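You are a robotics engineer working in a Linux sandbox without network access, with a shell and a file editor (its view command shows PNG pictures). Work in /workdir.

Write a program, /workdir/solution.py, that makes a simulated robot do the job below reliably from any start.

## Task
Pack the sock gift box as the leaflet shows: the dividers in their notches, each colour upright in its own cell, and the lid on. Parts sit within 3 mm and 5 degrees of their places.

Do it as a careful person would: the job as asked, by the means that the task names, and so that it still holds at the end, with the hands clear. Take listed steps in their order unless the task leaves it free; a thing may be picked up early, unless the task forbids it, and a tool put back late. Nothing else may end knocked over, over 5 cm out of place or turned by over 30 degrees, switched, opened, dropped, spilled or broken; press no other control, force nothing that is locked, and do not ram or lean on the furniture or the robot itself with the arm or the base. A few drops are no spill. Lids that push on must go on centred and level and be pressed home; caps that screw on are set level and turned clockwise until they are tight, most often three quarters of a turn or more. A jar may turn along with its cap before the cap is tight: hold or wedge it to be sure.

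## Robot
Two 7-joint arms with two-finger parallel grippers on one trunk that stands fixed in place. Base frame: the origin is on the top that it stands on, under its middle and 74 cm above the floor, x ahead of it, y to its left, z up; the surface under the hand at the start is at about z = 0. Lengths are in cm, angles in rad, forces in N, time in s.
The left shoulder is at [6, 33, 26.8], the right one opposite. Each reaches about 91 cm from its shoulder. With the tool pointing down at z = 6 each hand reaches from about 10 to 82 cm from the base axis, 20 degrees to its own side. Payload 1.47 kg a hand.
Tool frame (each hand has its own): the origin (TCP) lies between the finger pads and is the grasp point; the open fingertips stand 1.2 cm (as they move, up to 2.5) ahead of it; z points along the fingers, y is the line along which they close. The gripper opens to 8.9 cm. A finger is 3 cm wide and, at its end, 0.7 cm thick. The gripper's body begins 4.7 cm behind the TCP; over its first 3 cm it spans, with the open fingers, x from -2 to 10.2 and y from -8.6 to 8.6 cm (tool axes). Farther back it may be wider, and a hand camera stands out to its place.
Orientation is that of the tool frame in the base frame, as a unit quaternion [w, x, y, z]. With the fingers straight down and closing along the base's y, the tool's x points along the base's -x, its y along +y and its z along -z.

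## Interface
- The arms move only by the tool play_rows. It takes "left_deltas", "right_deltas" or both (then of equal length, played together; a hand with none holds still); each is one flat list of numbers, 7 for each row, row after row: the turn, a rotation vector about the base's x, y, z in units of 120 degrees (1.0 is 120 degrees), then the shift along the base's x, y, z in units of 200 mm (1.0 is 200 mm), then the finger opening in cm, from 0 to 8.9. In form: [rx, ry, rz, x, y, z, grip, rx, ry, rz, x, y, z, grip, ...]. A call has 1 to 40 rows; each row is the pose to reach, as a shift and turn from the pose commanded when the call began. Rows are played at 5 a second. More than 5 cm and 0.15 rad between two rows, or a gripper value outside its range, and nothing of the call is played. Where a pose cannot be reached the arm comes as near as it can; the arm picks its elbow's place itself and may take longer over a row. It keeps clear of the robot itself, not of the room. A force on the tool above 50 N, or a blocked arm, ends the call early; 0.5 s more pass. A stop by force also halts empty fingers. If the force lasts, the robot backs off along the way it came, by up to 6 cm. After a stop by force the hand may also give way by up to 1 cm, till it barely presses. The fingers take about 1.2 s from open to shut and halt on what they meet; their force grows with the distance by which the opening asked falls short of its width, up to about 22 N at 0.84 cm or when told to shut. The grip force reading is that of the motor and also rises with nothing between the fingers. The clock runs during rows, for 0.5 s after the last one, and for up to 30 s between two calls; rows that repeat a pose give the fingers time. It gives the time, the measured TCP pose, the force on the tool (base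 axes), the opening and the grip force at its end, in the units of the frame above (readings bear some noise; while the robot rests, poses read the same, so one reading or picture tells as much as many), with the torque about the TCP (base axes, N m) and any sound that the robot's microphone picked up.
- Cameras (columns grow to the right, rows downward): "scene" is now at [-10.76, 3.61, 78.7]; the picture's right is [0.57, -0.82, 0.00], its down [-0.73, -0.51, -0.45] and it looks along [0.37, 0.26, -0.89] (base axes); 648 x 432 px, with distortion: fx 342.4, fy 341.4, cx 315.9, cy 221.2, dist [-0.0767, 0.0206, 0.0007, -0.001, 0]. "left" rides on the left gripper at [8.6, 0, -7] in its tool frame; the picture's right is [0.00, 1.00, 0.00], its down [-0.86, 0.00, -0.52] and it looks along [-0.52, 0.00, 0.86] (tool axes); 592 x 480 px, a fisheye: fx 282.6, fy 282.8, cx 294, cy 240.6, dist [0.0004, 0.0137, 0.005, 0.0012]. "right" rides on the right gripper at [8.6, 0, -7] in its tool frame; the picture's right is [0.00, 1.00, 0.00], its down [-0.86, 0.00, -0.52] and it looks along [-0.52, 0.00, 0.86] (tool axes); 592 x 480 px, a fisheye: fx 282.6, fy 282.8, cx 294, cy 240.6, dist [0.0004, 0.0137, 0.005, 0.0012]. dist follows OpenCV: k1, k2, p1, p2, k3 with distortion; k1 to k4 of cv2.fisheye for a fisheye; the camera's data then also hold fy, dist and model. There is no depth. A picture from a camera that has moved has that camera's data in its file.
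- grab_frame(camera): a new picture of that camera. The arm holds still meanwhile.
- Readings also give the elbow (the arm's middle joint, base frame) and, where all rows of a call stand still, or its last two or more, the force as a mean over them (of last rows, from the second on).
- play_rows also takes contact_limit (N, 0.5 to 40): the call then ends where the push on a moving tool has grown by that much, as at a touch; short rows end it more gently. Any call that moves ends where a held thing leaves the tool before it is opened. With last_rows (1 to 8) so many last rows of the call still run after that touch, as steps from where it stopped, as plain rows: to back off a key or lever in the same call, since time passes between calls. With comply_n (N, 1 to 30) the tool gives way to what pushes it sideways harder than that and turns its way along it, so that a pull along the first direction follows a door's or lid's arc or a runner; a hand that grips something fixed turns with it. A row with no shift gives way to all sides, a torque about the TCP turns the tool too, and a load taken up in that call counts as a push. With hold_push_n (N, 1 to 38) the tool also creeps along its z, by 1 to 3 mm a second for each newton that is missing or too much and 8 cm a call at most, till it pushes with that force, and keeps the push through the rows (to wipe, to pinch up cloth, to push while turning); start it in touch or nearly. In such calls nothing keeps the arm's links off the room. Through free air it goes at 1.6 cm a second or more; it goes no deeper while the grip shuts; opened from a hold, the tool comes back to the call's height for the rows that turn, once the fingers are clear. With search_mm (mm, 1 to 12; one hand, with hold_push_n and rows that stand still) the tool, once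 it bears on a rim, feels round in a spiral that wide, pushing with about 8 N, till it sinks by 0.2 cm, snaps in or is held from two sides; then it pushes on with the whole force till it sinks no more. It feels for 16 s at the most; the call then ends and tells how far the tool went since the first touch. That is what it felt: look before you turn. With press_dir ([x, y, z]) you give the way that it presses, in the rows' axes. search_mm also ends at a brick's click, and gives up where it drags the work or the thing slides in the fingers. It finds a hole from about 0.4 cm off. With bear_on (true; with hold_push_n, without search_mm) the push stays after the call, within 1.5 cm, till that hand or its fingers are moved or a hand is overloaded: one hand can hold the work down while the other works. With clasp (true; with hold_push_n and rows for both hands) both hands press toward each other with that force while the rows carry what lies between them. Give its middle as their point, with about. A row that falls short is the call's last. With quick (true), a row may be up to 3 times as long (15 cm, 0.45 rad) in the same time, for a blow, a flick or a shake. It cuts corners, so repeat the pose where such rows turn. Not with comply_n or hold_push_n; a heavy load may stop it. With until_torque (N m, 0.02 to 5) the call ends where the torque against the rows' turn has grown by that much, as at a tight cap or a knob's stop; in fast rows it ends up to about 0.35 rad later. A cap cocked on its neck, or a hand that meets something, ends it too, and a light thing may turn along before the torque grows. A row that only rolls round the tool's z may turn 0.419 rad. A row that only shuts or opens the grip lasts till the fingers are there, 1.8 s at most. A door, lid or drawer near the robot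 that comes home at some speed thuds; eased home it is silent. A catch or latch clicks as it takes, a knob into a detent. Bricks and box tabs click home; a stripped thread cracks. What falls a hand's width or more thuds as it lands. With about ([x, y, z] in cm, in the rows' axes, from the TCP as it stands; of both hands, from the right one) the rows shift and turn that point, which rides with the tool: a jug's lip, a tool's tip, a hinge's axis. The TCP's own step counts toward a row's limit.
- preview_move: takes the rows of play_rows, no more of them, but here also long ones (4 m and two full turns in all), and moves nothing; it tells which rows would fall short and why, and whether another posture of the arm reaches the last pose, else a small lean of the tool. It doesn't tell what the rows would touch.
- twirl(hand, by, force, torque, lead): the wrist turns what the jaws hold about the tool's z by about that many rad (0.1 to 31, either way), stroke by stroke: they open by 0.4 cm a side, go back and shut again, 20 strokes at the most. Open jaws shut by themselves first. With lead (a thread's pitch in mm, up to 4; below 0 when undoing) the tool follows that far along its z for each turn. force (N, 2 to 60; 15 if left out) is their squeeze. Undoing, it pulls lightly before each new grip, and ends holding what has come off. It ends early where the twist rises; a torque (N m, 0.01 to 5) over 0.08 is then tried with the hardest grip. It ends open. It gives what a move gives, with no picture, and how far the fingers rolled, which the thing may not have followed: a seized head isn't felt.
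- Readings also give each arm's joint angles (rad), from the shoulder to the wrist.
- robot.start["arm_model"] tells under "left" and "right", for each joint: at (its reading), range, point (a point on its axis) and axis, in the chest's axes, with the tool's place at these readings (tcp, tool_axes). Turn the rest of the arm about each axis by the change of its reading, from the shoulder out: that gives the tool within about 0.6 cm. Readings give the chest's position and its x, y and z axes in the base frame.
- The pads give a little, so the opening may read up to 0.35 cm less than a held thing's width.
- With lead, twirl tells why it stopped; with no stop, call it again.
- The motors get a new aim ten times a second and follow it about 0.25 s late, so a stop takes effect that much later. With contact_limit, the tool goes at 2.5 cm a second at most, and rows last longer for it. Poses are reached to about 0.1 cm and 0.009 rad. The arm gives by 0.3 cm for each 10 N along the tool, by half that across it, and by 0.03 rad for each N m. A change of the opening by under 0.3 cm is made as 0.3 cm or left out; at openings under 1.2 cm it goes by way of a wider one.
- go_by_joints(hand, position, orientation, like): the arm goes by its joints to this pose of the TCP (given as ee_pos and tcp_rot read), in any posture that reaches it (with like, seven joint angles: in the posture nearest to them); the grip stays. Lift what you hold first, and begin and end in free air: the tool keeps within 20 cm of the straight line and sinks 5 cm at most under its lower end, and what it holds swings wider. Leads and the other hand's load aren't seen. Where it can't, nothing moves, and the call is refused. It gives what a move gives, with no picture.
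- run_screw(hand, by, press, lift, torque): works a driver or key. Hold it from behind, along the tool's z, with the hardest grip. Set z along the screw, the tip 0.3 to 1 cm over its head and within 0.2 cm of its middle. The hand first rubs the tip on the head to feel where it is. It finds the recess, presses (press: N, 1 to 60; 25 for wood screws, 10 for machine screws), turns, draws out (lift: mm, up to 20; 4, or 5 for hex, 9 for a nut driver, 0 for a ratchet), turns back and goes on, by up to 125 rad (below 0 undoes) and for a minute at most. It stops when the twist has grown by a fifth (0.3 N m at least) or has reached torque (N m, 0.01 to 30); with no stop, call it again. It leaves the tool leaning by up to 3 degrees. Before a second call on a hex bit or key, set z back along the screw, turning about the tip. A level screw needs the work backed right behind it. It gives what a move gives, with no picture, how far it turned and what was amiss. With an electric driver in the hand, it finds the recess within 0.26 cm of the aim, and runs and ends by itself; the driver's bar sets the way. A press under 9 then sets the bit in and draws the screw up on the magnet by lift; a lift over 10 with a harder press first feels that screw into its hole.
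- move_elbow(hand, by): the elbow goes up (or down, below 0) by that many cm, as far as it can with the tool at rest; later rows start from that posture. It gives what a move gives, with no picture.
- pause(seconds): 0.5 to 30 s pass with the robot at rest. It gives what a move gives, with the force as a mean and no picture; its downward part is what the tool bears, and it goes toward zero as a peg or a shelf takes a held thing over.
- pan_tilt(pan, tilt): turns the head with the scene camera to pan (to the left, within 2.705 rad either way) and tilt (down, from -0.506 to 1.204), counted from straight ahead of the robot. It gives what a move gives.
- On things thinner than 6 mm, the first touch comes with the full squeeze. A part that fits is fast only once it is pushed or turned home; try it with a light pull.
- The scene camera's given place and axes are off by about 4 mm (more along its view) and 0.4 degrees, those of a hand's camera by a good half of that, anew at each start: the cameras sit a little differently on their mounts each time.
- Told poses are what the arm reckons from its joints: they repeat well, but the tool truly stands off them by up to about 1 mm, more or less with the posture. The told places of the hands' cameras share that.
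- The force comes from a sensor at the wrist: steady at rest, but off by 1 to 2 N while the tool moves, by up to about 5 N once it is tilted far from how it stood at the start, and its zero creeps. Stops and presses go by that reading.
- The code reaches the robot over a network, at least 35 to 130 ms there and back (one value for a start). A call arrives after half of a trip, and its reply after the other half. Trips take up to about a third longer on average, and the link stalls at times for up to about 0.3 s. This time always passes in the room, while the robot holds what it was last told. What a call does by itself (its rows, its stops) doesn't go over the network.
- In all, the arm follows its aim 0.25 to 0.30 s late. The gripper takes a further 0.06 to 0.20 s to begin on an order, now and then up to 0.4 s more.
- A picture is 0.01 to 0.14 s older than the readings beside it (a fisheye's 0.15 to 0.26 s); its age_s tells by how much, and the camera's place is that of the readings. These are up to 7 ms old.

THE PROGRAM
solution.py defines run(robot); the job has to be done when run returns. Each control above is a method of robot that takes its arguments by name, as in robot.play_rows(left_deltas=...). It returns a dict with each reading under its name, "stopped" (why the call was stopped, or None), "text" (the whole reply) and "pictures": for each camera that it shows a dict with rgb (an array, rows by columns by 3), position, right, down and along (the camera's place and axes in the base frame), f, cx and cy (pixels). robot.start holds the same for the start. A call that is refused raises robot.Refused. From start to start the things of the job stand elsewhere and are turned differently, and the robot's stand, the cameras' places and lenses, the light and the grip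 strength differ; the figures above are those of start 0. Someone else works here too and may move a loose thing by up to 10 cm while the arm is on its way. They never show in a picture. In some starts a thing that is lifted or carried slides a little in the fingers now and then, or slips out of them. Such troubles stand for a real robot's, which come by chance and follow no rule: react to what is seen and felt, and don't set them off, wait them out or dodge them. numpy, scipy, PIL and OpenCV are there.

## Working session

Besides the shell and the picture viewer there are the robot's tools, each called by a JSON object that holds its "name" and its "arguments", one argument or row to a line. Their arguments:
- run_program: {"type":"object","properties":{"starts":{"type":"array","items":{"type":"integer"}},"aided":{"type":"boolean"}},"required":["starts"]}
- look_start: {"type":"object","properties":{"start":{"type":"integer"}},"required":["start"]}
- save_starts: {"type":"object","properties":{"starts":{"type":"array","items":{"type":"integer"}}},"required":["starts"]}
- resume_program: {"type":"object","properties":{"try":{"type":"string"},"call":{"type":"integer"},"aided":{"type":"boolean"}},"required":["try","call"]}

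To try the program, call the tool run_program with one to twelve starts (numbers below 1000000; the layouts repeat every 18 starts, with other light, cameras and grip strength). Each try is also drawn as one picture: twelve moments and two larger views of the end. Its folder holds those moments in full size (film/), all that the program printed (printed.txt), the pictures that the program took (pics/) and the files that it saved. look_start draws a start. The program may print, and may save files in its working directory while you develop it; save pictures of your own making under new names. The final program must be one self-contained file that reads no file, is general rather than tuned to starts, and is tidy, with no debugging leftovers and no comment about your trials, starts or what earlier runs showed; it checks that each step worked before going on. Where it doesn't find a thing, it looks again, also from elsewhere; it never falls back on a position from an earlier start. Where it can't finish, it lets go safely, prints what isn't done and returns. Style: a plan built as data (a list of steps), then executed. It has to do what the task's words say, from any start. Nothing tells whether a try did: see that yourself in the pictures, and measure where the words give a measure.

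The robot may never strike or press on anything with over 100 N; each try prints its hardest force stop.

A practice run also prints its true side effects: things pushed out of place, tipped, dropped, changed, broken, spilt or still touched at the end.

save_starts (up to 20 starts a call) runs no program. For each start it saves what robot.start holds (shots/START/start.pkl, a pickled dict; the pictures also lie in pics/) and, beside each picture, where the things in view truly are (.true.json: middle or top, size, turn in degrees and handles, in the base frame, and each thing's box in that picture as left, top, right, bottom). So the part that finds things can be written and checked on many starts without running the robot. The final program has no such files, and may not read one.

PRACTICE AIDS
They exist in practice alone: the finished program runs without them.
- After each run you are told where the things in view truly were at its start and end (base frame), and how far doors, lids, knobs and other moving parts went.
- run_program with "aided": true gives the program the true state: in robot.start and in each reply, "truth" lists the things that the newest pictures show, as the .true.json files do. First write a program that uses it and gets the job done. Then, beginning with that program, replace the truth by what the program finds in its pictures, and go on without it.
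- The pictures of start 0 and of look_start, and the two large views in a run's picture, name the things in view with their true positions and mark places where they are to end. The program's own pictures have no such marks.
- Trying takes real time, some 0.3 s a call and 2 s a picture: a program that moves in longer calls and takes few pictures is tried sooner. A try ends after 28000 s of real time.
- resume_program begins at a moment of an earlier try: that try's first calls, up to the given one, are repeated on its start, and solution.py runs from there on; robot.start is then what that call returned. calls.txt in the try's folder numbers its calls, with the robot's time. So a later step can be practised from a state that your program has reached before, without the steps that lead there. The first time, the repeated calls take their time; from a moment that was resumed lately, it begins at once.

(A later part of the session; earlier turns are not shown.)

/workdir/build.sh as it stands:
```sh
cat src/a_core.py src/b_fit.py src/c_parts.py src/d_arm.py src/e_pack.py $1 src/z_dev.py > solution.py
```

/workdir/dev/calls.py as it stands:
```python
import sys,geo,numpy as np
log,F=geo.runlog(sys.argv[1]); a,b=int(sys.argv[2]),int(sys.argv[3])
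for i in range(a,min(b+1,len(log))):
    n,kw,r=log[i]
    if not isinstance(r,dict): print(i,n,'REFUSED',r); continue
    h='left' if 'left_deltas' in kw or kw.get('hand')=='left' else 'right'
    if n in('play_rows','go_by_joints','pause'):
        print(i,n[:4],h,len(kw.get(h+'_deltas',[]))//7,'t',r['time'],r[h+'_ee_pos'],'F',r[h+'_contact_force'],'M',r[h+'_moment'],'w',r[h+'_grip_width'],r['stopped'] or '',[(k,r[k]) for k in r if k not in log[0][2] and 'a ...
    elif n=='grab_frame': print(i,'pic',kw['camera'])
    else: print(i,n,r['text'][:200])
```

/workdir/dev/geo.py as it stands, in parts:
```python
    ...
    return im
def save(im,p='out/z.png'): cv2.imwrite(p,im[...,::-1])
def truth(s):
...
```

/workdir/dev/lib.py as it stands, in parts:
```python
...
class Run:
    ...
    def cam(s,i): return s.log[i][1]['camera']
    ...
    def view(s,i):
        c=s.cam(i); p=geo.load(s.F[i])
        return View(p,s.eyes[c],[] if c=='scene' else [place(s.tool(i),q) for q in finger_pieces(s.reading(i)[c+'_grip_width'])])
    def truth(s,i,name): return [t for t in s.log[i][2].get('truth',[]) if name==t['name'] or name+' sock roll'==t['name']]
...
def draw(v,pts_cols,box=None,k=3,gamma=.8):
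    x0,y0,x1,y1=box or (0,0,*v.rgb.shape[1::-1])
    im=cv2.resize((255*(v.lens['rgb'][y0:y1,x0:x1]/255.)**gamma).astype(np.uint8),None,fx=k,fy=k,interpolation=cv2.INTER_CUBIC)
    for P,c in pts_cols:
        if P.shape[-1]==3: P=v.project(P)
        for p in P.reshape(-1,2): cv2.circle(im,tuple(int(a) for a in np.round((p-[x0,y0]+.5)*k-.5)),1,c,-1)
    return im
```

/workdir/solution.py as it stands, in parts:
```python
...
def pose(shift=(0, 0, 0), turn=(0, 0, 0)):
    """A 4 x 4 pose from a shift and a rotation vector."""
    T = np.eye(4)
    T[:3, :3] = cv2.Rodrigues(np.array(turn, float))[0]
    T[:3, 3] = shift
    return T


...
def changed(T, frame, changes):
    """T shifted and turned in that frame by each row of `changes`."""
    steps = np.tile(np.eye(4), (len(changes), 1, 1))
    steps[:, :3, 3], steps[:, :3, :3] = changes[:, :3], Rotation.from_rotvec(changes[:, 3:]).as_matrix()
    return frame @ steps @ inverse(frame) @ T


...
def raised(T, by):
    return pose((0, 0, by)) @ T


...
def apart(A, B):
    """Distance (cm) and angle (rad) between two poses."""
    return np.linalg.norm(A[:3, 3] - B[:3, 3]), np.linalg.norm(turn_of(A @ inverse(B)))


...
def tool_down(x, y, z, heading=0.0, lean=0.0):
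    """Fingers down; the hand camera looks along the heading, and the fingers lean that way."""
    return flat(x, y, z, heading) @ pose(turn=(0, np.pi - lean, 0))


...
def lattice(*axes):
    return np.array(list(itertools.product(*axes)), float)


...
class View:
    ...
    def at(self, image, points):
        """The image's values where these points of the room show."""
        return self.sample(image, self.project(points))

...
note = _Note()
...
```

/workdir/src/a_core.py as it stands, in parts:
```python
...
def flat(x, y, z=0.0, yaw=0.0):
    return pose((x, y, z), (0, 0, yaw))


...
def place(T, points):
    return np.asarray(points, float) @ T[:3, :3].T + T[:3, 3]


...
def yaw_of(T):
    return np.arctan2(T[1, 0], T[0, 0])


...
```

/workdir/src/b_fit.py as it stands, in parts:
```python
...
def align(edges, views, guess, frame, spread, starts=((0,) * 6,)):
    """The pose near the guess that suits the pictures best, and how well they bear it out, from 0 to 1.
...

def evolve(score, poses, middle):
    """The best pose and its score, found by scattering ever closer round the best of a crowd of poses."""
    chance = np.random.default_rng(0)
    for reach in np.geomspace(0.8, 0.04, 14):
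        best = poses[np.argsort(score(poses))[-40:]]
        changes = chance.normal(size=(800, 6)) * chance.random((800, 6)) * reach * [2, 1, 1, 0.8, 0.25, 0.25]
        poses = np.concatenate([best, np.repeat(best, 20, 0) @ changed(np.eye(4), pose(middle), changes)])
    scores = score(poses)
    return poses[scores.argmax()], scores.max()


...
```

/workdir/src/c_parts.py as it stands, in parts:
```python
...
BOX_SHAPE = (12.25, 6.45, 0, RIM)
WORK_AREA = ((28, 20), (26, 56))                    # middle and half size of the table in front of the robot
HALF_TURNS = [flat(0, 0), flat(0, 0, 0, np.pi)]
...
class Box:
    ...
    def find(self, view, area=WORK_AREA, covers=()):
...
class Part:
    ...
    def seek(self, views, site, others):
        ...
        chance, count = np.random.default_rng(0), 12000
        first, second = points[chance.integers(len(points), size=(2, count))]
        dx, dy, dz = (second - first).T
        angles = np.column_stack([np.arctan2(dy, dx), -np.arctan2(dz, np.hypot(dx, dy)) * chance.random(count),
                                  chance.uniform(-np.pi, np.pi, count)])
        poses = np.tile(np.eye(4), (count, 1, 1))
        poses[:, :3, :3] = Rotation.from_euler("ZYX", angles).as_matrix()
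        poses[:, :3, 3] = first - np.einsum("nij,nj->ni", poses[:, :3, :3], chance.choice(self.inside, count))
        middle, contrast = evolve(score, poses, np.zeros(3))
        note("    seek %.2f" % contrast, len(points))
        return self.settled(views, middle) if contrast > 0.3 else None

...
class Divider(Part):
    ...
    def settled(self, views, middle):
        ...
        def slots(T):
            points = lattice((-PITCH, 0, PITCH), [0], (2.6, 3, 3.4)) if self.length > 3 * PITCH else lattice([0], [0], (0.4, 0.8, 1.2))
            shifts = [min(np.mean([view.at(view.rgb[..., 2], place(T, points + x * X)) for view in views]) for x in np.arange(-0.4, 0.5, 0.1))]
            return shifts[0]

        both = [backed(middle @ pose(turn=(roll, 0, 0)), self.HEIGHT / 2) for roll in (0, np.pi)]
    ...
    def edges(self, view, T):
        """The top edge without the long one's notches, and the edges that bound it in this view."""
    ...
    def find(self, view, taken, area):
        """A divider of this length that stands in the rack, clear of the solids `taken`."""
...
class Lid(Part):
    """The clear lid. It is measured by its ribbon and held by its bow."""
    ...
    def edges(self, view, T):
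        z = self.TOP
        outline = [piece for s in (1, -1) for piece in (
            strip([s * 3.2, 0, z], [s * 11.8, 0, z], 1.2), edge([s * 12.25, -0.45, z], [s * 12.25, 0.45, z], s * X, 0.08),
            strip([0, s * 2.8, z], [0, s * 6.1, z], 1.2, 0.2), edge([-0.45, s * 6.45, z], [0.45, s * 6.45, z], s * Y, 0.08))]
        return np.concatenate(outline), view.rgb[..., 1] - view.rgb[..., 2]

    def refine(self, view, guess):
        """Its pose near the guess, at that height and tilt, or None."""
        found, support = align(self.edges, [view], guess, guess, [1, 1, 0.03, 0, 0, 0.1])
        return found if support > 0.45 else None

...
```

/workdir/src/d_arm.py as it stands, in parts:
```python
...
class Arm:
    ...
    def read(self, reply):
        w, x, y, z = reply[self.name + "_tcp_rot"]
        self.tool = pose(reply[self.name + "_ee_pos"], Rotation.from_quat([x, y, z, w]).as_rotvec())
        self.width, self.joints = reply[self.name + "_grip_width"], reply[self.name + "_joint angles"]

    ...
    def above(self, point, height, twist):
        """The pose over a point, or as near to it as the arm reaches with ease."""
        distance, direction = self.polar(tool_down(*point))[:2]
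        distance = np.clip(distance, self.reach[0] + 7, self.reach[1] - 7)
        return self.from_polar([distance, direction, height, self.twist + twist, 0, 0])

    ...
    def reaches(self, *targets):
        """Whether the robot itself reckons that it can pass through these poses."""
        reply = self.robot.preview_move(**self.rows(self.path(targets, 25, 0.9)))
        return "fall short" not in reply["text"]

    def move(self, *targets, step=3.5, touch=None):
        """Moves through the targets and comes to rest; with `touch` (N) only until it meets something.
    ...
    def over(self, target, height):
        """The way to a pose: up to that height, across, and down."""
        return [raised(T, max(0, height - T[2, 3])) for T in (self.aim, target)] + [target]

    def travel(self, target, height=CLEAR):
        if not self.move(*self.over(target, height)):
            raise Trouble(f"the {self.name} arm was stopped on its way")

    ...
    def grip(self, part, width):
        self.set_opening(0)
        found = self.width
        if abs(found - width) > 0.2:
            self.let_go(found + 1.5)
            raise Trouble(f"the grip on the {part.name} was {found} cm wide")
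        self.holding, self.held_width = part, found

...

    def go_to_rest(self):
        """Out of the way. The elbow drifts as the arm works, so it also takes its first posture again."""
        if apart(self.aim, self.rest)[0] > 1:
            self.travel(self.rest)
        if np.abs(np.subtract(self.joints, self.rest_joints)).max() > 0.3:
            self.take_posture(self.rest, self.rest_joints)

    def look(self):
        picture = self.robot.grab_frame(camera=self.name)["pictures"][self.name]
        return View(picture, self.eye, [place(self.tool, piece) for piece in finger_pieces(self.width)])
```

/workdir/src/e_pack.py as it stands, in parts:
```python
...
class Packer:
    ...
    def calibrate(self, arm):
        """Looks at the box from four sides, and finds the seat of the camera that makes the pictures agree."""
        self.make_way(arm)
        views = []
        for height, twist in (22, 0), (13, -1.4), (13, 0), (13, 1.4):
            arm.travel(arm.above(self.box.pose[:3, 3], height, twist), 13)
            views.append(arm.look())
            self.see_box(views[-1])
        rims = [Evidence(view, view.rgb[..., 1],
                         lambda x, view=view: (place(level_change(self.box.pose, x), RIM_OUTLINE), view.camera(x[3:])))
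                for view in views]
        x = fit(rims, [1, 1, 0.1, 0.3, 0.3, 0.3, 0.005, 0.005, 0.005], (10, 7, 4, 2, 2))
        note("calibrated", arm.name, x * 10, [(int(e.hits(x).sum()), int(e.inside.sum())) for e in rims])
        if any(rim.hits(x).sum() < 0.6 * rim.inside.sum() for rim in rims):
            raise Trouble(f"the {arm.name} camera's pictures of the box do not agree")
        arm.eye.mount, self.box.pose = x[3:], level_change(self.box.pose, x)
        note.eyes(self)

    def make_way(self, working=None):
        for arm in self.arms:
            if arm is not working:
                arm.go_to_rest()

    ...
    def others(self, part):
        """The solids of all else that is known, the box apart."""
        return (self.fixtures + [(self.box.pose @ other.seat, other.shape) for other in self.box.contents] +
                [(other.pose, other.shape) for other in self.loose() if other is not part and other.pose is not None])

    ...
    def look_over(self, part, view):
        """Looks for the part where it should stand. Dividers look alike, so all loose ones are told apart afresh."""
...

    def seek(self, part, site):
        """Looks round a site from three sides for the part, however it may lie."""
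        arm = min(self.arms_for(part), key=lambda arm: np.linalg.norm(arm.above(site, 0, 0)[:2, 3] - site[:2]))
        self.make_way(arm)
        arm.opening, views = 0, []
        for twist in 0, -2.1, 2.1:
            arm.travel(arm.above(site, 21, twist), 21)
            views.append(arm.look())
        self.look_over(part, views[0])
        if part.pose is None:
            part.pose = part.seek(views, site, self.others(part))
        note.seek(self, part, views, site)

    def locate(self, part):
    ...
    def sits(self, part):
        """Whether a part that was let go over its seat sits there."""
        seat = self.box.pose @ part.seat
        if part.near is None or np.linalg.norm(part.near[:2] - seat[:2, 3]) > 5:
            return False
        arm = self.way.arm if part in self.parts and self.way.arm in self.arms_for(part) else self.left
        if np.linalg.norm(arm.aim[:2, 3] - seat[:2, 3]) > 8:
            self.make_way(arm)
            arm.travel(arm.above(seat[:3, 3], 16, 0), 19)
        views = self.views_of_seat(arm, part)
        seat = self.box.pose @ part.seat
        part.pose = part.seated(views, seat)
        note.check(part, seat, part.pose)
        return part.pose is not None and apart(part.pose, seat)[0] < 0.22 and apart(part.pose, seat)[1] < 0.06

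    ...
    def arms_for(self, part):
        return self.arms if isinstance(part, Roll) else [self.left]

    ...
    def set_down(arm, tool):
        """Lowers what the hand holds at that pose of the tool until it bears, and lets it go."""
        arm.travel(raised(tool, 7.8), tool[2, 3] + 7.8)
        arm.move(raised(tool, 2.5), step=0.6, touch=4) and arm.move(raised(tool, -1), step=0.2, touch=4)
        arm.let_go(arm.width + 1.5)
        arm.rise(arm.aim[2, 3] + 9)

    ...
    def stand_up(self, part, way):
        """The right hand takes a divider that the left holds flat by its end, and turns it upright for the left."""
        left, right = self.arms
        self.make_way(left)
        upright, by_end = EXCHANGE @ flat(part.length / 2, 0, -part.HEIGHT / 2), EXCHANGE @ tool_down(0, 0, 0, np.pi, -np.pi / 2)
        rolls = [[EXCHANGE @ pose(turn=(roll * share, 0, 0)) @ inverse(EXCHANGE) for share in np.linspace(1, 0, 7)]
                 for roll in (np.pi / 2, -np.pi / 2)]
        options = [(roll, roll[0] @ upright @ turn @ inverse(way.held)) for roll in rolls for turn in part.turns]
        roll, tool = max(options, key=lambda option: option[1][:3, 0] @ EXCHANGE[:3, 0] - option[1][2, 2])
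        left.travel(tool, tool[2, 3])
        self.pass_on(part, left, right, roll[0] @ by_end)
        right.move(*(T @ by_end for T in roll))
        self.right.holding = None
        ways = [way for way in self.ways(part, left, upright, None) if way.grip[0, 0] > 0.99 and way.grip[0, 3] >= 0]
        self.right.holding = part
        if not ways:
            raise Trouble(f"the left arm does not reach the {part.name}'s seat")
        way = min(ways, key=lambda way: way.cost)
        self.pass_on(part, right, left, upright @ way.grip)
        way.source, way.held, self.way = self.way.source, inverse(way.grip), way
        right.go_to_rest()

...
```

```bash
cd /workdir && sh build.sh && cat dev/n.sh && cat dev/lib.py | head -60 && ls runs | tail -5
```

```text
# notable lines of a run's notes
for d in runs/$1*; do echo "== $d"; grep -E "SLI|STOP|TROUBLE|MOVED|FAILED|none|None|SEEK|seek|RECHECK|DROP|at grip|relay" $d/notes.txt | cut -c1-${2:-150}; done
import sys; sys.path.insert(0,'dev')
import geo,os,time,collections
exec(open(os.environ.get('SOL','solution.py')).read())
np.set_printoptions(precision=3,suppress=True,linewidth=220)
class Run:
    def __init__(s,n):
        s.log,s.F=geo.runlog(n); s.eyes={c:Eye() for c in('left','right','scene')}; s.dir=geo.rundir(n)
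        if os.path.exists(s.dir+'/eyes.pkl'):
            for c,(m,t) in geo.pickle.load(open(s.dir+'/eyes.pkl','rb')).items(): s.eyes[c].mount,s.eyes[c].table=m,t
        else:
            for c in s.eyes: View(geo.load(s.dir+f'/pics/000_{c}.png'),s.eyes[c])
    def reading(s,i):
        while not(isinstance(s.log[i][2],dict) and 'left_ee_pos' in s.log[i][2]): i-=1
        return s.log[i][2]
    def cam(s,i): return s.log[i][1]['camera']
    def tool(s,i,h=None):
        h=h or s.cam(i); r=s.reading(i); return pose(r[h+'_ee_pos'],Rotation.from_quat(r[h+'_tcp_rot'],scalar_first=True).as_rotvec())
    def view(s,i):
        c=s.cam(i); p=geo.load(s.F[i])
        return View(p,s.eyes[c],[] if c=='scene' else [place(s.tool(i),q) for q in finger_pieces(s.reading(i)[c+'_grip_width'])])
    def truth(s,i,name): return [t for t in s.log[i][2].get('truth',[]) if name==t['name'] or name+' sock roll'==t['name']]
def fr(t,z=None): return flat(*t['centre'][:2],t['foot_top_z'][0] if z is None else z,np.radians(t['yaw']))
def draw(v,pts_cols,box=None,k=3,gamma=.8):
    x0,y0,x1,y1=box or (0,0,*v.rgb.shape[1::-1])
    im=cv2.resize((255*(v.lens['rgb'][y0:y1,x0:x1]/255.)**gamma).astype(np.uint8),None,fx=k,fy=k,interpolation=cv2.INTER_CUBIC)
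    for P,c in pts_cols:
        if P.shape[-1]==3: P=v.project(P)
        for p in P.reshape(-1,2): cv2.circle(im,tuple(int(a) for a in np.round((p-[x0,y0]+.5)*k-.5)),1,c,-1)
    return im
013_start3
014_start1
014_start4
014_start5
015_start1
```

{"name": "run_program", "arguments": {
  "starts": [5,0,3],
  "aided": true
}}

```text
start 5: the program ran to its end; ended at 682 s after 393 calls; force stops 0; side effects: none; picture: runs/016_start5/film.png
truly, at the start (base frame, cm): sock box middle [26.6, 31.3, 2.2], turned -91.0 degrees; long divider middle [38.3, 61.4, 3.1], turned -87.0 degrees; short divider middle [28.1, 60.9, 3.1], turned -87.0 degrees; short divider middle [31.5, 61.0, 3.1], turned -87.0 degrees; short divider middle [34.9, 61.2, 3.1], turned -87.0 degrees; red sock roll middle [34.5, -4.4, 3.1], turned -105.0 degrees; orange sock roll middle [24.3, -4.9, 3.1], turned -23.0 degrees; yellow sock roll middle [47.5, 3.9, 3.1], turned -15.0 degrees; green sock roll middle [10.6, 15.4, 3.1], turned 30.0 degrees; white sock roll middle [26.8, 11.7, 3.1], turned 98.0 degrees; blue sock roll middle [40.7, 13.7, 3.1], turned 123.0 degrees; pink sock roll middle [15.9, 3.2, 3.1], turned 155.0 degrees; purple sock roll middle [37.0, 5.3, 3.1], turned -126.0 degrees; sock box lid middle [42.5, 32.0, 3.2], turned -90.0 degrees; taped stock carton middle [58.0, -21.0, 6.5], turned -88.0 degrees; leaflet middle [61.0, 29.9, 13.3], turned -90.0 degrees
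truly, at the end (base frame, cm): sock box middle [27.2, 31.0, 2.2], turned -89.0 degrees; long divider middle [27.2, 31.0, 2.3], turned -90.0 degrees; short divider middle [27.3, 31.0, 2.3], turned -179.0 degrees; short divider middle [27.3, 25.2, 2.3], turned -180.0 degrees; short divider middle [27.2, 36.8, 2.3], turned -179.0 degrees; red sock roll middle [30.2, 39.8, 3.5], turned 0.0 degrees; orange sock roll middle [29.9, 33.9, 3.5], turned -8.0 degrees; yellow sock roll middle [30.1, 28.1, 3.5], turned -44.0 degrees; green sock roll middle [30.3, 22.4, 3.5], turned 94.0 degrees; white sock roll middle [24.2, 39.6, 3.5], turned 159.0 degrees; blue sock roll middle [24.4, 33.8, 3.5], turned 169.0 degrees; pink sock roll middle [24.4, 28.0, 3.5], turned 156.0 degrees; purple sock roll middle [24.5, 22.3, 3.5], turned -110.0 degrees; sock box lid middle [27.2, 31.0, 6.2], turned -90.0 degrees; slotted block middle [33.3, 61.1, 1.2], turned -87.0 degrees; taped stock carton middle [58.0, -21.0, 6.5], turned -88.0 degrees
cpu 31

start 0: the program ran to its end; ended at 691 s after 389 calls; force stops 0; side effects: none; picture: runs/016_start0/film.png
truly, at the start (base frame, cm): sock box middle [24.7, 30.0, 2.2], turned -92.0 degrees; long divider middle [22.4, 62.0, 3.1], turned -57.0 degrees; short divider middle [13.9, 56.4, 3.1], turned -57.0 degrees; short divider middle [16.7, 58.3, 3.1], turned -57.0 degrees; short divider middle [19.6, 60.1, 3.1], turned -57.0 degrees; red sock roll middle [33.8, -7.6, 3.1], turned -63.0 degrees; orange sock roll middle [18.1, -6.3, 3.1], turned -25.0 degrees; yellow sock roll middle [38.0, 1.1, 3.1], turned 19.0 degrees; green sock roll middle [11.6, 21.7, 3.1], turned 77.0 degrees; white sock roll middle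 [26.2, 11.9, 3.1], turned 93.0 degrees; blue sock roll middle [39.0, 12.3, 3.1], turned 144.0 degrees; pink sock roll middle [16.8, 4.1, 3.1], turned 166.0 degrees; purple sock roll middle [25.2, 3.9, 3.1], turned -109.0 degrees; sock box lid middle [40.7, 31.1, 3.2], turned -89.0 degrees; leaflet middle [61.7, 34.1, 13.3], turned -87.0 degrees; taped stock carton middle [58.0, -21.0, 6.5], turned -88.0 degrees
truly, at the end (base frame, cm): sock box middle [25.3, 29.6, 2.2], turned -92.0 degrees; long divider middle [25.3, 29.6, 2.3], turned -92.0 degrees; short divider middle [25.5, 35.4, 2.3], turned 178.0 degrees; short divider middle [25.2, 29.6, 2.3], turned 178.0 degrees; short divider middle [25.1, 23.8, 2.3], turned 178.0 degrees; red sock roll middle [28.3, 38.3, 3.5], turned -28.0 degrees; orange sock roll middle [28.1, 32.4, 3.5], turned -42.0 degrees; yellow sock roll middle [28.1, 26.6, 3.5], turned -57.0 degrees; green sock roll middle [27.9, 20.8, 3.5], turned 136.0 degrees; white sock roll middle [22.6, 38.3, 3.5], turned 151.0 degrees; blue sock roll middle [22.5, 32.5, 3.5], turned -172.0 degrees; pink sock roll middle [22.3, 26.8, 3.5], turned 165.0 degrees; purple sock roll middle [22.1, 21.0, 3.5], turned -96.0 degrees; sock box lid middle [25.2, 29.6, 6.2], turned -92.0 degrees; slotted block middle [18.1, 59.2, 1.2], turned -57.0 degrees; taped stock carton middle [58.0, -21.0, 6.5], turned -88.0 degrees
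cpu 28

start 3: the program ran to its end; ended at 411 s after 217 calls; force stops 0; side effects: none; picture: runs/016_start3/film.png
truly, at the start (base frame, cm): sock box middle [23.2, 15.5, 2.2], turned -95.0 degrees; long divider middle [35.5, 44.6, 3.1], turned -92.0 degrees; short divider middle [25.3, 44.9, 3.1], turned -92.0 degrees; short divider middle [28.7, 44.8, 3.1], turned -92.0 degrees; short divider middle [32.1, 44.7, 3.1], turned -92.0 degrees; red sock roll middle [37.0, -20.8, 3.1], turned -75.0 degrees; orange sock roll middle [9.0, -8.1, 3.1], turned -51.0 degrees; yellow sock roll middle [40.1, -12.5, 3.1], turned 22.0 degrees; green sock roll middle [21.1, -2.5, 3.1], turned 43.0 degrees; white sock roll middle [29.9, -1.4, 3.1], turned 96.0 degrees; blue sock roll middle [42.1, -1.3, 3.1], turned 170.0 degrees; pink sock roll middle [21.3, -12.9, 3.1], turned 169.0 degrees; purple sock roll middle [30.0, -12.8, 3.1], turned -115.0 degrees; sock box lid middle [40.4, 17.7, 3.2], turned -91.0 degrees; leaflet middle [60.6, 12.4, 13.3], turned -90.0 degrees; slotted block middle [30.4, 44.7, 1.2], turned -92.0 degrees
truly, at the end (base frame, cm): sock box middle [24.5, 15.2, 2.2], turned -95.0 degrees; long divider middle [24.5, 15.2, 2.3], turned -95.0 degrees; short divider middle [25.0, 21.0, 2.3], turned 175.0 degrees; short divider middle [24.5, 15.2, 2.3], turned 175.0 degrees; short divider middle [24.0, 9.5, 2.3], turned 175.0 degrees; red sock roll middle [28.2, 23.6, 3.5], turned -65.0 degrees; orange sock roll middle [0.0, -10.4, 3.1], turned -55.0 degrees; yellow sock roll middle [40.1, -12.5, 3.1], turned 22.0 degrees; green sock roll middle [21.1, -2.5, 3.1], turned 43.0 degrees; white sock roll middle [29.9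, -1.4, 3.1], turned 96.0 degrees; blue sock roll middle [42.1, -1.3, 3.1], turned 170.0 degrees; pink sock roll middle [21.3, -12.9, 3.1], turned 169.0 degrees; purple sock roll middle [30.0, -12.8, 3.1], turned -115.0 degrees; sock box lid middle [40.4, 17.7, 3.2], turned -91.0 degrees; taped stock carton middle [58.0, -36.0, 6.5], turned -88.0 degrees; slotted block middle [30.4, 44.7, 1.2], turned -92.0 degrees
FAILED
cpu 11
```

```bash
cd /workdir && sh dev/n.sh "016_start" 200; tail -30 runs/016_start3/notes.txt | cut -c1-200
```

```text
== runs/016_start0
132   SLID [-0.01 -0.01 -0.11] -1.8 err [0.12 0.03 0.01] tilt 2 vs 1.9
135   SLID [ 0.19 -0.   -0.06] -2.0 err [-0.04 -0.01 -0.05] tilt 0 vs 0.2
355 TROUBLE the lid is not where it was
367   SEEK lid [41.41 31.23  0.  ] (([40.62, 31.12,  3.19]), 0) truth [([40.7, 31.1, 3.2], -89.0, 0)]
== runs/016_start3
177 TROUBLE the orange is not where it was
184 TROUBLE the left arm was stopped on its way
191 TROUBLE the left arm was stopped on its way
198 TROUBLE the left arm was stopped on its way
205 TROUBLE the left arm was stopped on its way
212 TROUBLE the left arm was stopped on its way
212 FAILED pack ['orange']
== runs/016_start5
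102   SLID [ 0.2   0.04 -0.09] -1.6 err [ 0.04 -0.01 -0.04] tilt 2 vs 1.7
170 red right cost 0.0 relay
274   SLID [ 0.06 -0.    0.68] 0.5 err [-0.07 -0.07 -0.04] tilt 0 vs 0.5
276   SLID [0.07 0.   0.69] 0.2 err [-0.1  -0.03  0.02] tilt 1 vs 0.3
71     support 0.70
71   in hand [-0.07  0.02 -0.03] -0.2 err [-0.11  0.01 -0.01] tilt 0 vs 0.2
83     support 0.75
83   check (([0.  , 0.06, 0.09]), 'err [ 0.17 -0.01  0.09] tilt 0 vs 0.5')
86 short divider left cost 0.0 
98     support 0.70
98   in hand [-0.08  0.01 -0.06] 0.3 err [-0.13  0.09 -0.01] tilt 0 vs 0.3
110     support 0.75
110   check (([-0.  ,  0.01,  0.12]), 'err [0.15 0.03 0.12] tilt 0 vs 0.3')
113 short divider left cost 0.1 
125     support 0.75
125   in hand [0.08 0.02 0.03] -0.1 err [ 0.11  0.06 -0.06] tilt 0 vs 0.2
137     support 0.75
137   check (([ 0.  , -0.01,  0.03]), 'err [0.07 0.07 0.03] tilt 0 vs 0.1')
146 red right cost 1.2 
149     spiral 0.79 0.94
153     spiral 0.82 0.71
157     match 0.9
157   in hand [-0.03  0.    0.05] -0.3 err [ 0.09 -0.03  0.01] tilt 0 vs 0.2
163     spiral 0.79 0.91
163   check (([-0.  ,  0.03, -0.  ]), 'err [ 0.09 -0.14 -0.  ] tilt 0 vs 0.0')
175 orange right cost 2.1 
177     spiral 0.22 0.0
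177 TROUBLE the orange is not where it was
184 TROUBLE the left arm was stopped on its way
191 TROUBLE the left arm was stopped on its way
198 TROUBLE the left arm was stopped on its way
205 TROUBLE the left arm was stopped on its way
212 TROUBLE the left arm was stopped on its way
212 FAILED pack ['orange']
```

```bash
cd /workdir && python dev/calls.py 16_3 172 192 j | cut -c1-260
```

```text
172 preview_move left hand would fall short: row 5, 6, 7 (row 5: joint 1 at its end (1 is at the shoulder); short by 1.0 cm and 0.017 rad; another posture of the arm reaches the last pose)
173 preview_move left hand would fall short: row 5, 6, 7, 8, 9 (row 5: joint 5, 7 at its end (1 is at the shoulder); short by 3.3 cm and 1.204 rad; another posture of the arm reaches the last pose)
174 preview_move every row is in reach
175 preview_move every row is in reach
176 play right 21 t 302.0 [8.2, -8.75, 12.45] F [0.1, -0.1, 0.2] M [0.02, 0.01, 0.01] w 7.18   [0.572, -1.075, 0.942, 2.878, 0.852, 1.241, 1.319]
177 pic right
178 paus right 0 t 304.2 [8.2, -8.74, 12.45] F [0.2, -0.1, 0.3] M [0.03, 0.03, 0.01] w 7.18   [0.571, -1.075, 0.942, 2.878, 0.852, 1.241, 1.319]
179 play left 3 t 305.4 [11.22, 62.54, 21.97] F [-0.1, -0.1, 0.0] M [0.02, 0.0, 0.01] w 1.99   [0.22, -0.44, -1.292, 2.152, 2.681, -1.162, 0.11]
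180 play right 3 t 306.5 [8.2, -8.74, 12.45] F [0.1, -0.2, 0.2] M [0.03, 0.02, 0.01] w 7.18   [0.571, -1.075, 0.942, 2.878, 0.852, 1.241, 1.319]
181 play right 7 t 308.5 [8.29, -8.81, 19.01] F [-0.3, 0.3, 0.4] M [-0.02, -0.06, 0.0] w 7.18   [0.552, -1.134, 0.757, 2.756, 0.682, 1.428, 1.34]
182 play right 21 t 313.3 [36.89, -41.28, 28.05] F [-0.4, 0.2, 0.3] M [-0.03, -0.06, 0.0] w 7.18   [-0.11, -0.55, -0.122, 2.391, -0.065, 1.297, 0.061]
183 play left 23 t 318.8 [39.92, 17.16, 21.32] F [-0.4, -0.7, 0.0] M [0.08, -0.04, 0.01] w 0.0   [2.548, -0.553, -1.723, 1.88, 2.559, -1.234, 0.145]
184 play left 16 t 320.6 [30.1, 1.9, 21.25] F [-0.4, -0.4, -0.2] M [0.06, -0.04, 0.01] w 0.0  [('left hand out of reach, approached as far as the arm can', 'row 6 (row 6: joint 1 at its end (1 is at the shoulder); short by 1.0 cm and 0.017 rad)')] [3.065, -0.8
185 paus right 0 t 322.7 [36.88, -41.28, 28.05] F [-0.3, 0.3, 0.3] M [-0.03, -0.05, 0.01] w 7.18   [-0.11, -0.55, -0.122, 2.391, -0.065, 1.297, 0.061]
186 play left 3 t 323.8 [30.14, 1.95, 21.23] F [-0.3, -0.3, -0.2] M [0.04, -0.03, 0.01] w 0.0   [3.063, -0.833, -1.557, 1.838, 2.297, -1.403, 0.354]
187 play right 3 t 325.0 [36.88, -41.28, 28.05] F [-0.3, 0.2, 0.4] M [-0.02, -0.05, 0.0] w 7.18   [-0.11, -0.55, -0.122, 2.391, -0.065, 1.297, 0.061]
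188 play left 31 t 331.8 [11.27, 62.57, 21.99] F [-0.3, -0.2, 0.0] M [0.03, -0.02, 0.01] w 0.0   [0.431, -0.86, -1.203, 2.217, 2.339, -1.395, 0.532]
189 go_b left 0 t 333.0 [11.19, 62.51, 21.97] F [-0.1, -0.3, 0.1] M [0.05, -0.01, 0.01] w 0.0   [0.22, -0.44, -1.286, 2.154, 2.674, -1.164, 0.119]
190 play left 23 t 338.2 [39.94, 17.23, 21.38] F [-0.5, -0.5, 0.3] M [0.05, -0.06, 0.0] w 0.0   [2.545, -0.557, -1.717, 1.88, 2.553, -1.236, 0.148]
191 play left 16 t 339.9 [30.13, 1.83, 21.3] F [-0.2, -0.2, 0.1] M [0.03, -0.02, 0.01] w 0.0  [('left hand out of reach, approached as far as the arm can', 'row 6 (row 6: joint 1 at its end (1 is at the shoulder); short by 0.9 cm and 0.017 rad)')] [3.061, -0.8
192 paus right 0 t 342.0 [36.89, -41.29, 28.05] F [-0.1, 0.3, 0.6] M [-0.03, -0.02, 0.0] w 7.18   [-0.11, -0.55, -0.124, 2.391, -0.065, 1.297, 0.061]
```

View /workdir/runs/016_start3/film.png

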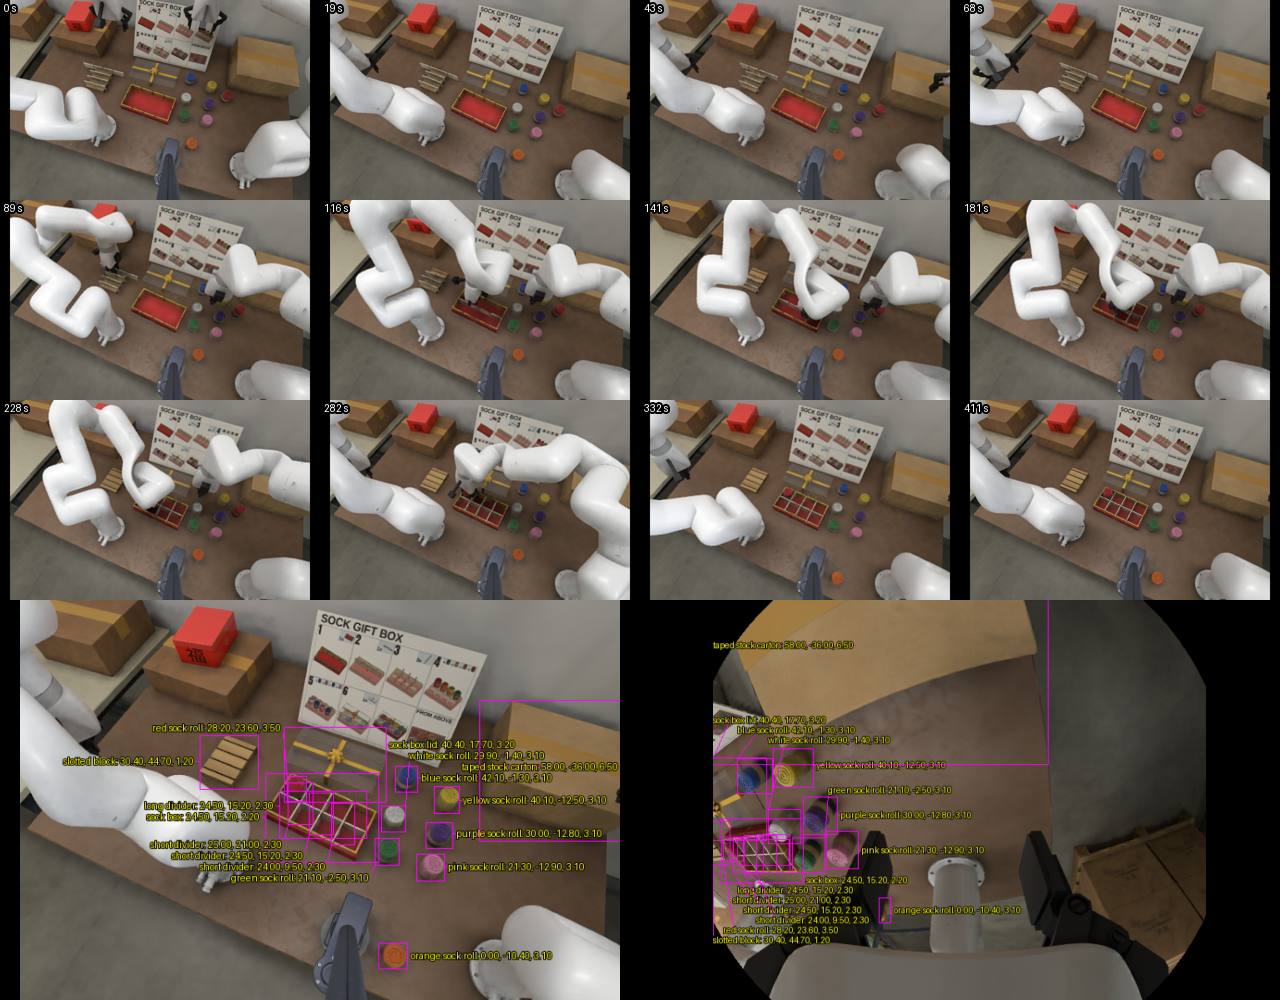

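```bash
cd /workdir && python dev/calls.py 16_0 345 372 | cut -c1-200; sed -n '/^34[0-9]/,$p' runs/016_start0/notes.txt | cut -c1-160
cat > /tmp/t.py <<'E'
exec(open('dev/lib.py').read())
R=Run('16_0')
lid=Lid('lid',flat(0,0,3))
i=[k for k in range(345,356) if R.log[k][0]=='grab_frame']
print(i,[R.cam(k) for k in i])
for k in i:
    v=R.view(k); P=lid.find(v,[],WORK_AREA); print(k,R.cam(k),None if P is None else (P[:3,3],np.degrees(yaw_of(P))),[(t['centre'],t['yaw']) for t in R.truth(k,'sock box lid')])
v=R.view(355)
for dx in (-1,-.7,-.4,0,.4,.7,1):
    g=flat(40.7+dx,31.1,0,np.radians(-89)); f,s=align(lid.edges,[v],g,g,[1,1,.03,0,0,.1]); print(dx,f[:3,3],s)
cv2.imwrite('out/z.png',draw(v,[(place(flat(41.41,31.23,0,np.radians(-89)),lid.edges(v,g)[0][:,0]),(0,255,0))],k=2)[...,::-1])
E
python /tmp/t.py
```

```text
345 pic right
346 play right 31 t 608.4 [36.87, -41.34, 27.97] F [-0.2, -0.1, 0.1] M [0.02, -0.02, 0.0] w 5.64  
347 go_b right 0 t 609.6 [36.89, -41.3, 28.0] F [-0.4, -0.1, 0.5] M [0.01, -0.05, -0.01] w 5.64  
348 play left 18 t 614.6 [25.64, 29.55, 18.94] F [-0.1, 0.8, 0.3] M [-0.12, -0.02, 0.01] w 0.0  
349 pic left
350 play left 18 t 619.6 [11.15, 62.45, 22.01] F [-0.4, 0.8, 0.3] M [-0.12, -0.07, 0.01] w 0.0  
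351 pic scene
352 preview_move every row is in reach
353 preview_move every row is in reach
354 play left 19 t 625.4 [41.39, 31.23, 12.87] F [-0.3, 0.7, 0.2] M [-0.12, -0.06, 0.01] w 7.05  
355 pic left
356 paus right 0 t 627.6 [36.88, -41.29, 28.01] F [-0.4, -0.2, 0.5] M [0.02, -0.05, -0.01] w 5.64  
357 play left 3 t 628.8 [41.4, 31.24, 12.87] F [0.1, 0.8, 0.3] M [-0.12, 0.01, 0.01] w 7.05  
358 play left 7 t 630.8 [41.33, 31.26, 18.94] F [0.0, 0.7, -0.1] M [-0.12, 0.0, 0.0] w 7.05  
359 play right 3 t 632.0 [36.88, -41.29, 28.01] F [-0.3, -0.1, 0.4] M [0.0, -0.03, -0.01] w 5.64  
360 play left 19 t 636.4 [11.18, 62.52, 21.98] F [0.0, 0.8, 0.1] M [-0.12, -0.02, 0.01] w 7.05  
361 play left 19 t 641.7 [41.36, 31.19, 20.96] F [-0.1, 0.9, 0.2] M [-0.13, -0.03, 0.01] w 0.0  
362 pic left
363 play left 22 t 646.8 [41.44, 31.25, 21.02] F [0.0, 0.9, 0.5] M [-0.13, -0.01, 0.01] w 0.0  
364 pic left
365 play left 23 t 652.1 [41.45, 31.26, 20.98] F [-0.2, 0.7, 0.4] M [-0.1, -0.03, 0.01] w 0.0  
366 play left 17 t 656.1 [41.44, 31.23, 20.97] F [-0.2, 0.8, 0.1] M [-0.12, -0.04, 0.01] w 0.0  
367 pic left
368 preview_move every row is in reach
369 preview_move every row is in reach
370 play left 18 t 661.6 [40.62, 31.17, 12.87] F [0.0, 0.9, 0.1] M [-0.14, -0.01, 0.01] w 7.05  
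371 pic left
372 play left 3 t 663.0 [40.56, 31.04, 11.9] F [0.0, 0.7, 0.0] M [-0.11, -0.02, 0.01] w 7.05  
345     spiral 0.79 0.93
345   check (([-0.07, -0.02,  0.  ]), 'err [-0.12  0.12  0.  ] tilt 0 vs 0.0')
349     spiral 0.65 0.95
349   check (([-0.1 , -0.03,  0.  ]), 'err [0.04 0.01 0.  ] tilt 0 vs 0.0')
349     spiral 0.61 0.92
349   check (([ 0.05, -0.03,  0.  ]), 'err [ 0.06 -0.03  0.  ] tilt 0 vs 0.0')
349     spiral 0.69 0.94
349   check (([0.05, 0.02, 0.  ]), 'err [-0.07 -0.03  0.  ] tilt 0 vs 0.0')
349     spiral 0.73 0.96
349   check (([ 0.12, -0.02,  0.  ]), 'err [-0.09 -0.1   0.  ] tilt 0 vs 0.0')
349     spiral 0.81 0.99
349   check (([0.05, 0.02, 0.  ]), 'err [-0.02  0.04  0.  ] tilt 0 vs 0.0')
349     spiral 0.78 0.99
349   check (([0.05, 0.09, 0.  ]), 'err [-0.02  0.04  0.  ] tilt 0 vs 0.0')
349     spiral 0.73 0.99
349   check (([0.05, 0.02, 0.  ]), 'err [-0.07 -0.06  0.  ] tilt 0 vs 0.0')
349     spiral 0.75 0.98
349   check (([ 0.  , -0.02,  0.  ]), 'err [-0.08 -0.    0.  ] tilt 0 vs 0.0')
353 lid left cost 1.0 
355 TROUBLE the lid is not where it was
367   SEEK lid [41.41 31.23  0.  ] (([40.62, 31.12,  3.19]), 0) truth [([40.7, 31.1, 3.2], -89.0, 0)]
369 lid left cost 0.7 
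379     support 0.90
379   in hand [-0.12  0.01  0.1 ] 0.2 err [-0.02 -0.04 -0.12] tilt 0 vs 0.1
386   check (([ 0.05, -0.09, -0.  ]), 'err [-0.05 -0.04 -0.  ] tilt 0 vs 0.0')
[345, 349, 351, 355] ['right', 'left', 'scene', 'left']
345 right (array([40.507, 31.141, -0.   ]), np.float64(-88.64355180142844)) [([40.7, 31.1, 3.2], -89.0)]
349 left (array([40.589, 31.069, -0.002]), np.float64(-88.85520354879297)) [([40.7, 31.1, 3.2], -89.0)]
351 scene (array([41.353, 31.254,  0.001]), np.float64(-88.65890216013824)) [([40.7, 31.1, 3.2], -89.0)]
355 left (array([40.643, 31.124, -0.009]), np.float64(-88.8523674685709)) [([40.7, 31.1, 3.2], -89.0)]
-1 [40.642 31.124 -0.008] 0.8898305084745762
-0.7 [40.642 31.124 -0.008] 0.9067796610169492
-0.4 [40.642 31.124 -0.008] 0.8983050847457628
0 [40.642 31.124 -0.009] 0.9067796610169492
0.4 [40.643 31.124 -0.009] 0.8983050847457628
0.7 [41.758 31.146 -0.001] 0.09322033898305085
1 [41.758 31.146 -0.001] 0.09322033898305085
```

```bash
cd /workdir && python - <<'E'
import re
def sub(path, a, b):
    s=open(path).read(); assert s.count(a)==1,(path,a,s.count(a)); open(path,'w').write(s.replace(a,b))
sub('src/c_parts.py','WORK_AREA = ((28, 20), (26, 56))  ','WORK_AREA = ((25, 20), (33, 56))  ')
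sub('src/c_parts.py','''        found, support = align(self.edges, [view], guess, guess, [1, 1, 0.03, 0, 0, 0.1])
''','''        found, support = align(self.edges, [view], guess, guess, [1, 1, 0.03, 0, 0, 0.1], lattice(*[(0, 0.9, -0.9)] * 2, *[[0]] * 4))
''')
sub('src/b_fit.py','def evolve(score, poses, middle):','def evolve(score, poses):')
sub('src/b_fit.py','changed(np.eye(4), pose(middle), changes)','changed(np.eye(4), np.eye(4), changes)')
sub('src/c_parts.py','evolve(score, poses, np.zeros(3))','evolve(score, poses)')
sub('src/c_parts.py','''            shifts = [min(np.mean([view.at(view.rgb[..., 2], place(T, points + x * X)) for view in views]) for x in np.arange(-0.4, 0.5, 0.1))]
            return shifts[0]
''','''            return min(np.mean([view.at(view.rgb[..., 2], place(T, points + x * X)) for view in views]) for x in np.arange(-0.4, 0.5, 0.1))
''')
sub('src/e_pack.py','''        arm = min(self.arms_for(part), key=lambda arm: np.linalg.norm(arm.above(site, 0, 0)[:2, 3] - site[:2]))
        self.make_way(arm)
        arm.opening, views = 0, []
        for twist in 0, -2.1, 2.1:
            arm.travel(arm.above(site, 21, twist), 21)
            views.append(arm.look())
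        self.look_over(part, views[0])
        if part.pose is None:
            part.pose = part.seek(views, site, self.others(part))
        note.seek(self, part, views, site)
''','''        views = []
        for heading in 0, -2.1, 2.1:
            view = self.face(site, heading)
            if view is not None:
                views.append(view)
                self.look_over(part, view)
            if part.pose is not None:
                break
        if part.pose is None and len(views) > 1:
            part.pose = part.seek(views, site, self.others(part))
        note.seek(self, part, views, site)
''')
sub('src/e_pack.py','''    def seek(self, part, site):''','''    def face(self, site, heading):
        """A picture of a site, taken in about that heading by whichever hand gets there easily, or None."""
        options = [(self.cost(arm, tool, 0, self.fixtures) + back / 5 + abs(turn) + 0.5 * (arm.aim is arm.rest), arm, tool)
                   for arm in self.arms for turn in (0, 0.5, -0.5) for back in (0, 7, 14)
                   for tool in [flat(*site[:2], 0, heading + turn) @ tool_down(-back, 0, 21)]]
        for cost, arm, tool in sorted(options, key=lambda option: option[0]):
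            if cost < 6:
                self.make_way(arm)
                arm.opening = 0
                if arm.reaches(*arm.over(tool, 21)):
                    arm.travel(tool, 21)
                    return arm.look()
        return None

    def seek(self, part, site):''')
sub('src/e_pack.py','''        arm = self.way.arm if part in self.parts and self.way.arm in self.arms_for(part) else self.left
        if np.linalg.norm(arm.aim[:2, 3] - seat[:2, 3]) > 8:
            self.make_way(arm)
''','''        arm = min(self.arms, key=lambda arm: apart(arm.aim, seat)[0])
        if np.linalg.norm((arm.aim - seat)[:2, 3]) > 8:
            arm = self.left
            self.make_way(arm)
''')
sub('src/e_pack.py','''        arm.move(raised(tool, 2.5), step=0.6, touch=4) and arm.move(raised(tool, -1), step=0.2, touch=4)
''','''        if arm.move(raised(tool, 2.5), step=0.6, touch=4):
            arm.move(raised(tool, -1), step=0.2, touch=4)
''')
sub('src/e_pack.py','''        self.right.holding = None
        ways = [way for way in self.ways(part, left, upright, None) if way.grip[0, 0] > 0.99 and way.grip[0, 3] >= 0]
        self.right.holding = part
''','''        ways = [way for way in self.ways(part, left, upright, None) if way.grip[2, 2] < -0.99 and way.grip[0, 3] >= 0]
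''')
sub('src/e_pack.py','0.5 * (arm.aim is arm.rest)','0.5 * arm.rests()')
sub('src/d_arm.py','''    def go_to_rest(self):''','''    def rests(self):
        return apart(self.aim, self.rest)[0] < 1

    def go_to_rest(self):''')
sub('src/d_arm.py','if apart(self.aim, self.rest)[0] > 1:','if not self.rests():')
E
cat > dev/drop.py <<'E'


# ---- development only: emulated drops
class _Dropper:
    """plan: {part index: (phase, share)}; phase 0 = lift, 1 = carry, 2 = lowering"""
    def __init__(s, plan): s.plan, s.n, s.last = dict(plan), 0, None
    def __call__(s, r, name, kw):
        if name != 'play_rows': return None
        p = note.packer
        for arm in p.arms:
            key = arm.name + '_deltas'
            if key in kw and arm.holding:
                i = p.parts.index(arm.holding)
                if s.last is not p.way: s.last, s.n = p.way, -1
                s.n += 1
                if i in s.plan and s.n >= s.plan[i][0]:
                    rows = np.reshape(kw[key], (-1, 7)).copy()
                    k = int(s.plan.pop(i)[1] * (len(rows) - 1))
                    rows = rows[:k + 3]; rows[k:, 6] = min(arm.width + 2.5, 8.9)
                    r.play_rows(**{key: rows.ravel().tolist()})
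                    r.pause(seconds=1)
                    rep = r.play_rows(**{key: [0, 0, 0, 0, 0, 0, 0] * 2})
                    note('DROP', arm.holding.name, s.n, k, rep[arm.name + '_ee_pos'])
                    return rep
E
cat > dev/mk.sh <<'E'
# build with emulated drops: sh dev/mk.sh "{4:(1,.5)}"
sh build.sh; cat dev/drop.py >> solution.py; echo "note.hook = _Dropper($1); note.limit = ${2:-1500}" >> solution.py
E
sh build.sh; python -c "exec(open('solution.py').read())"
```

```text
(no output)
```

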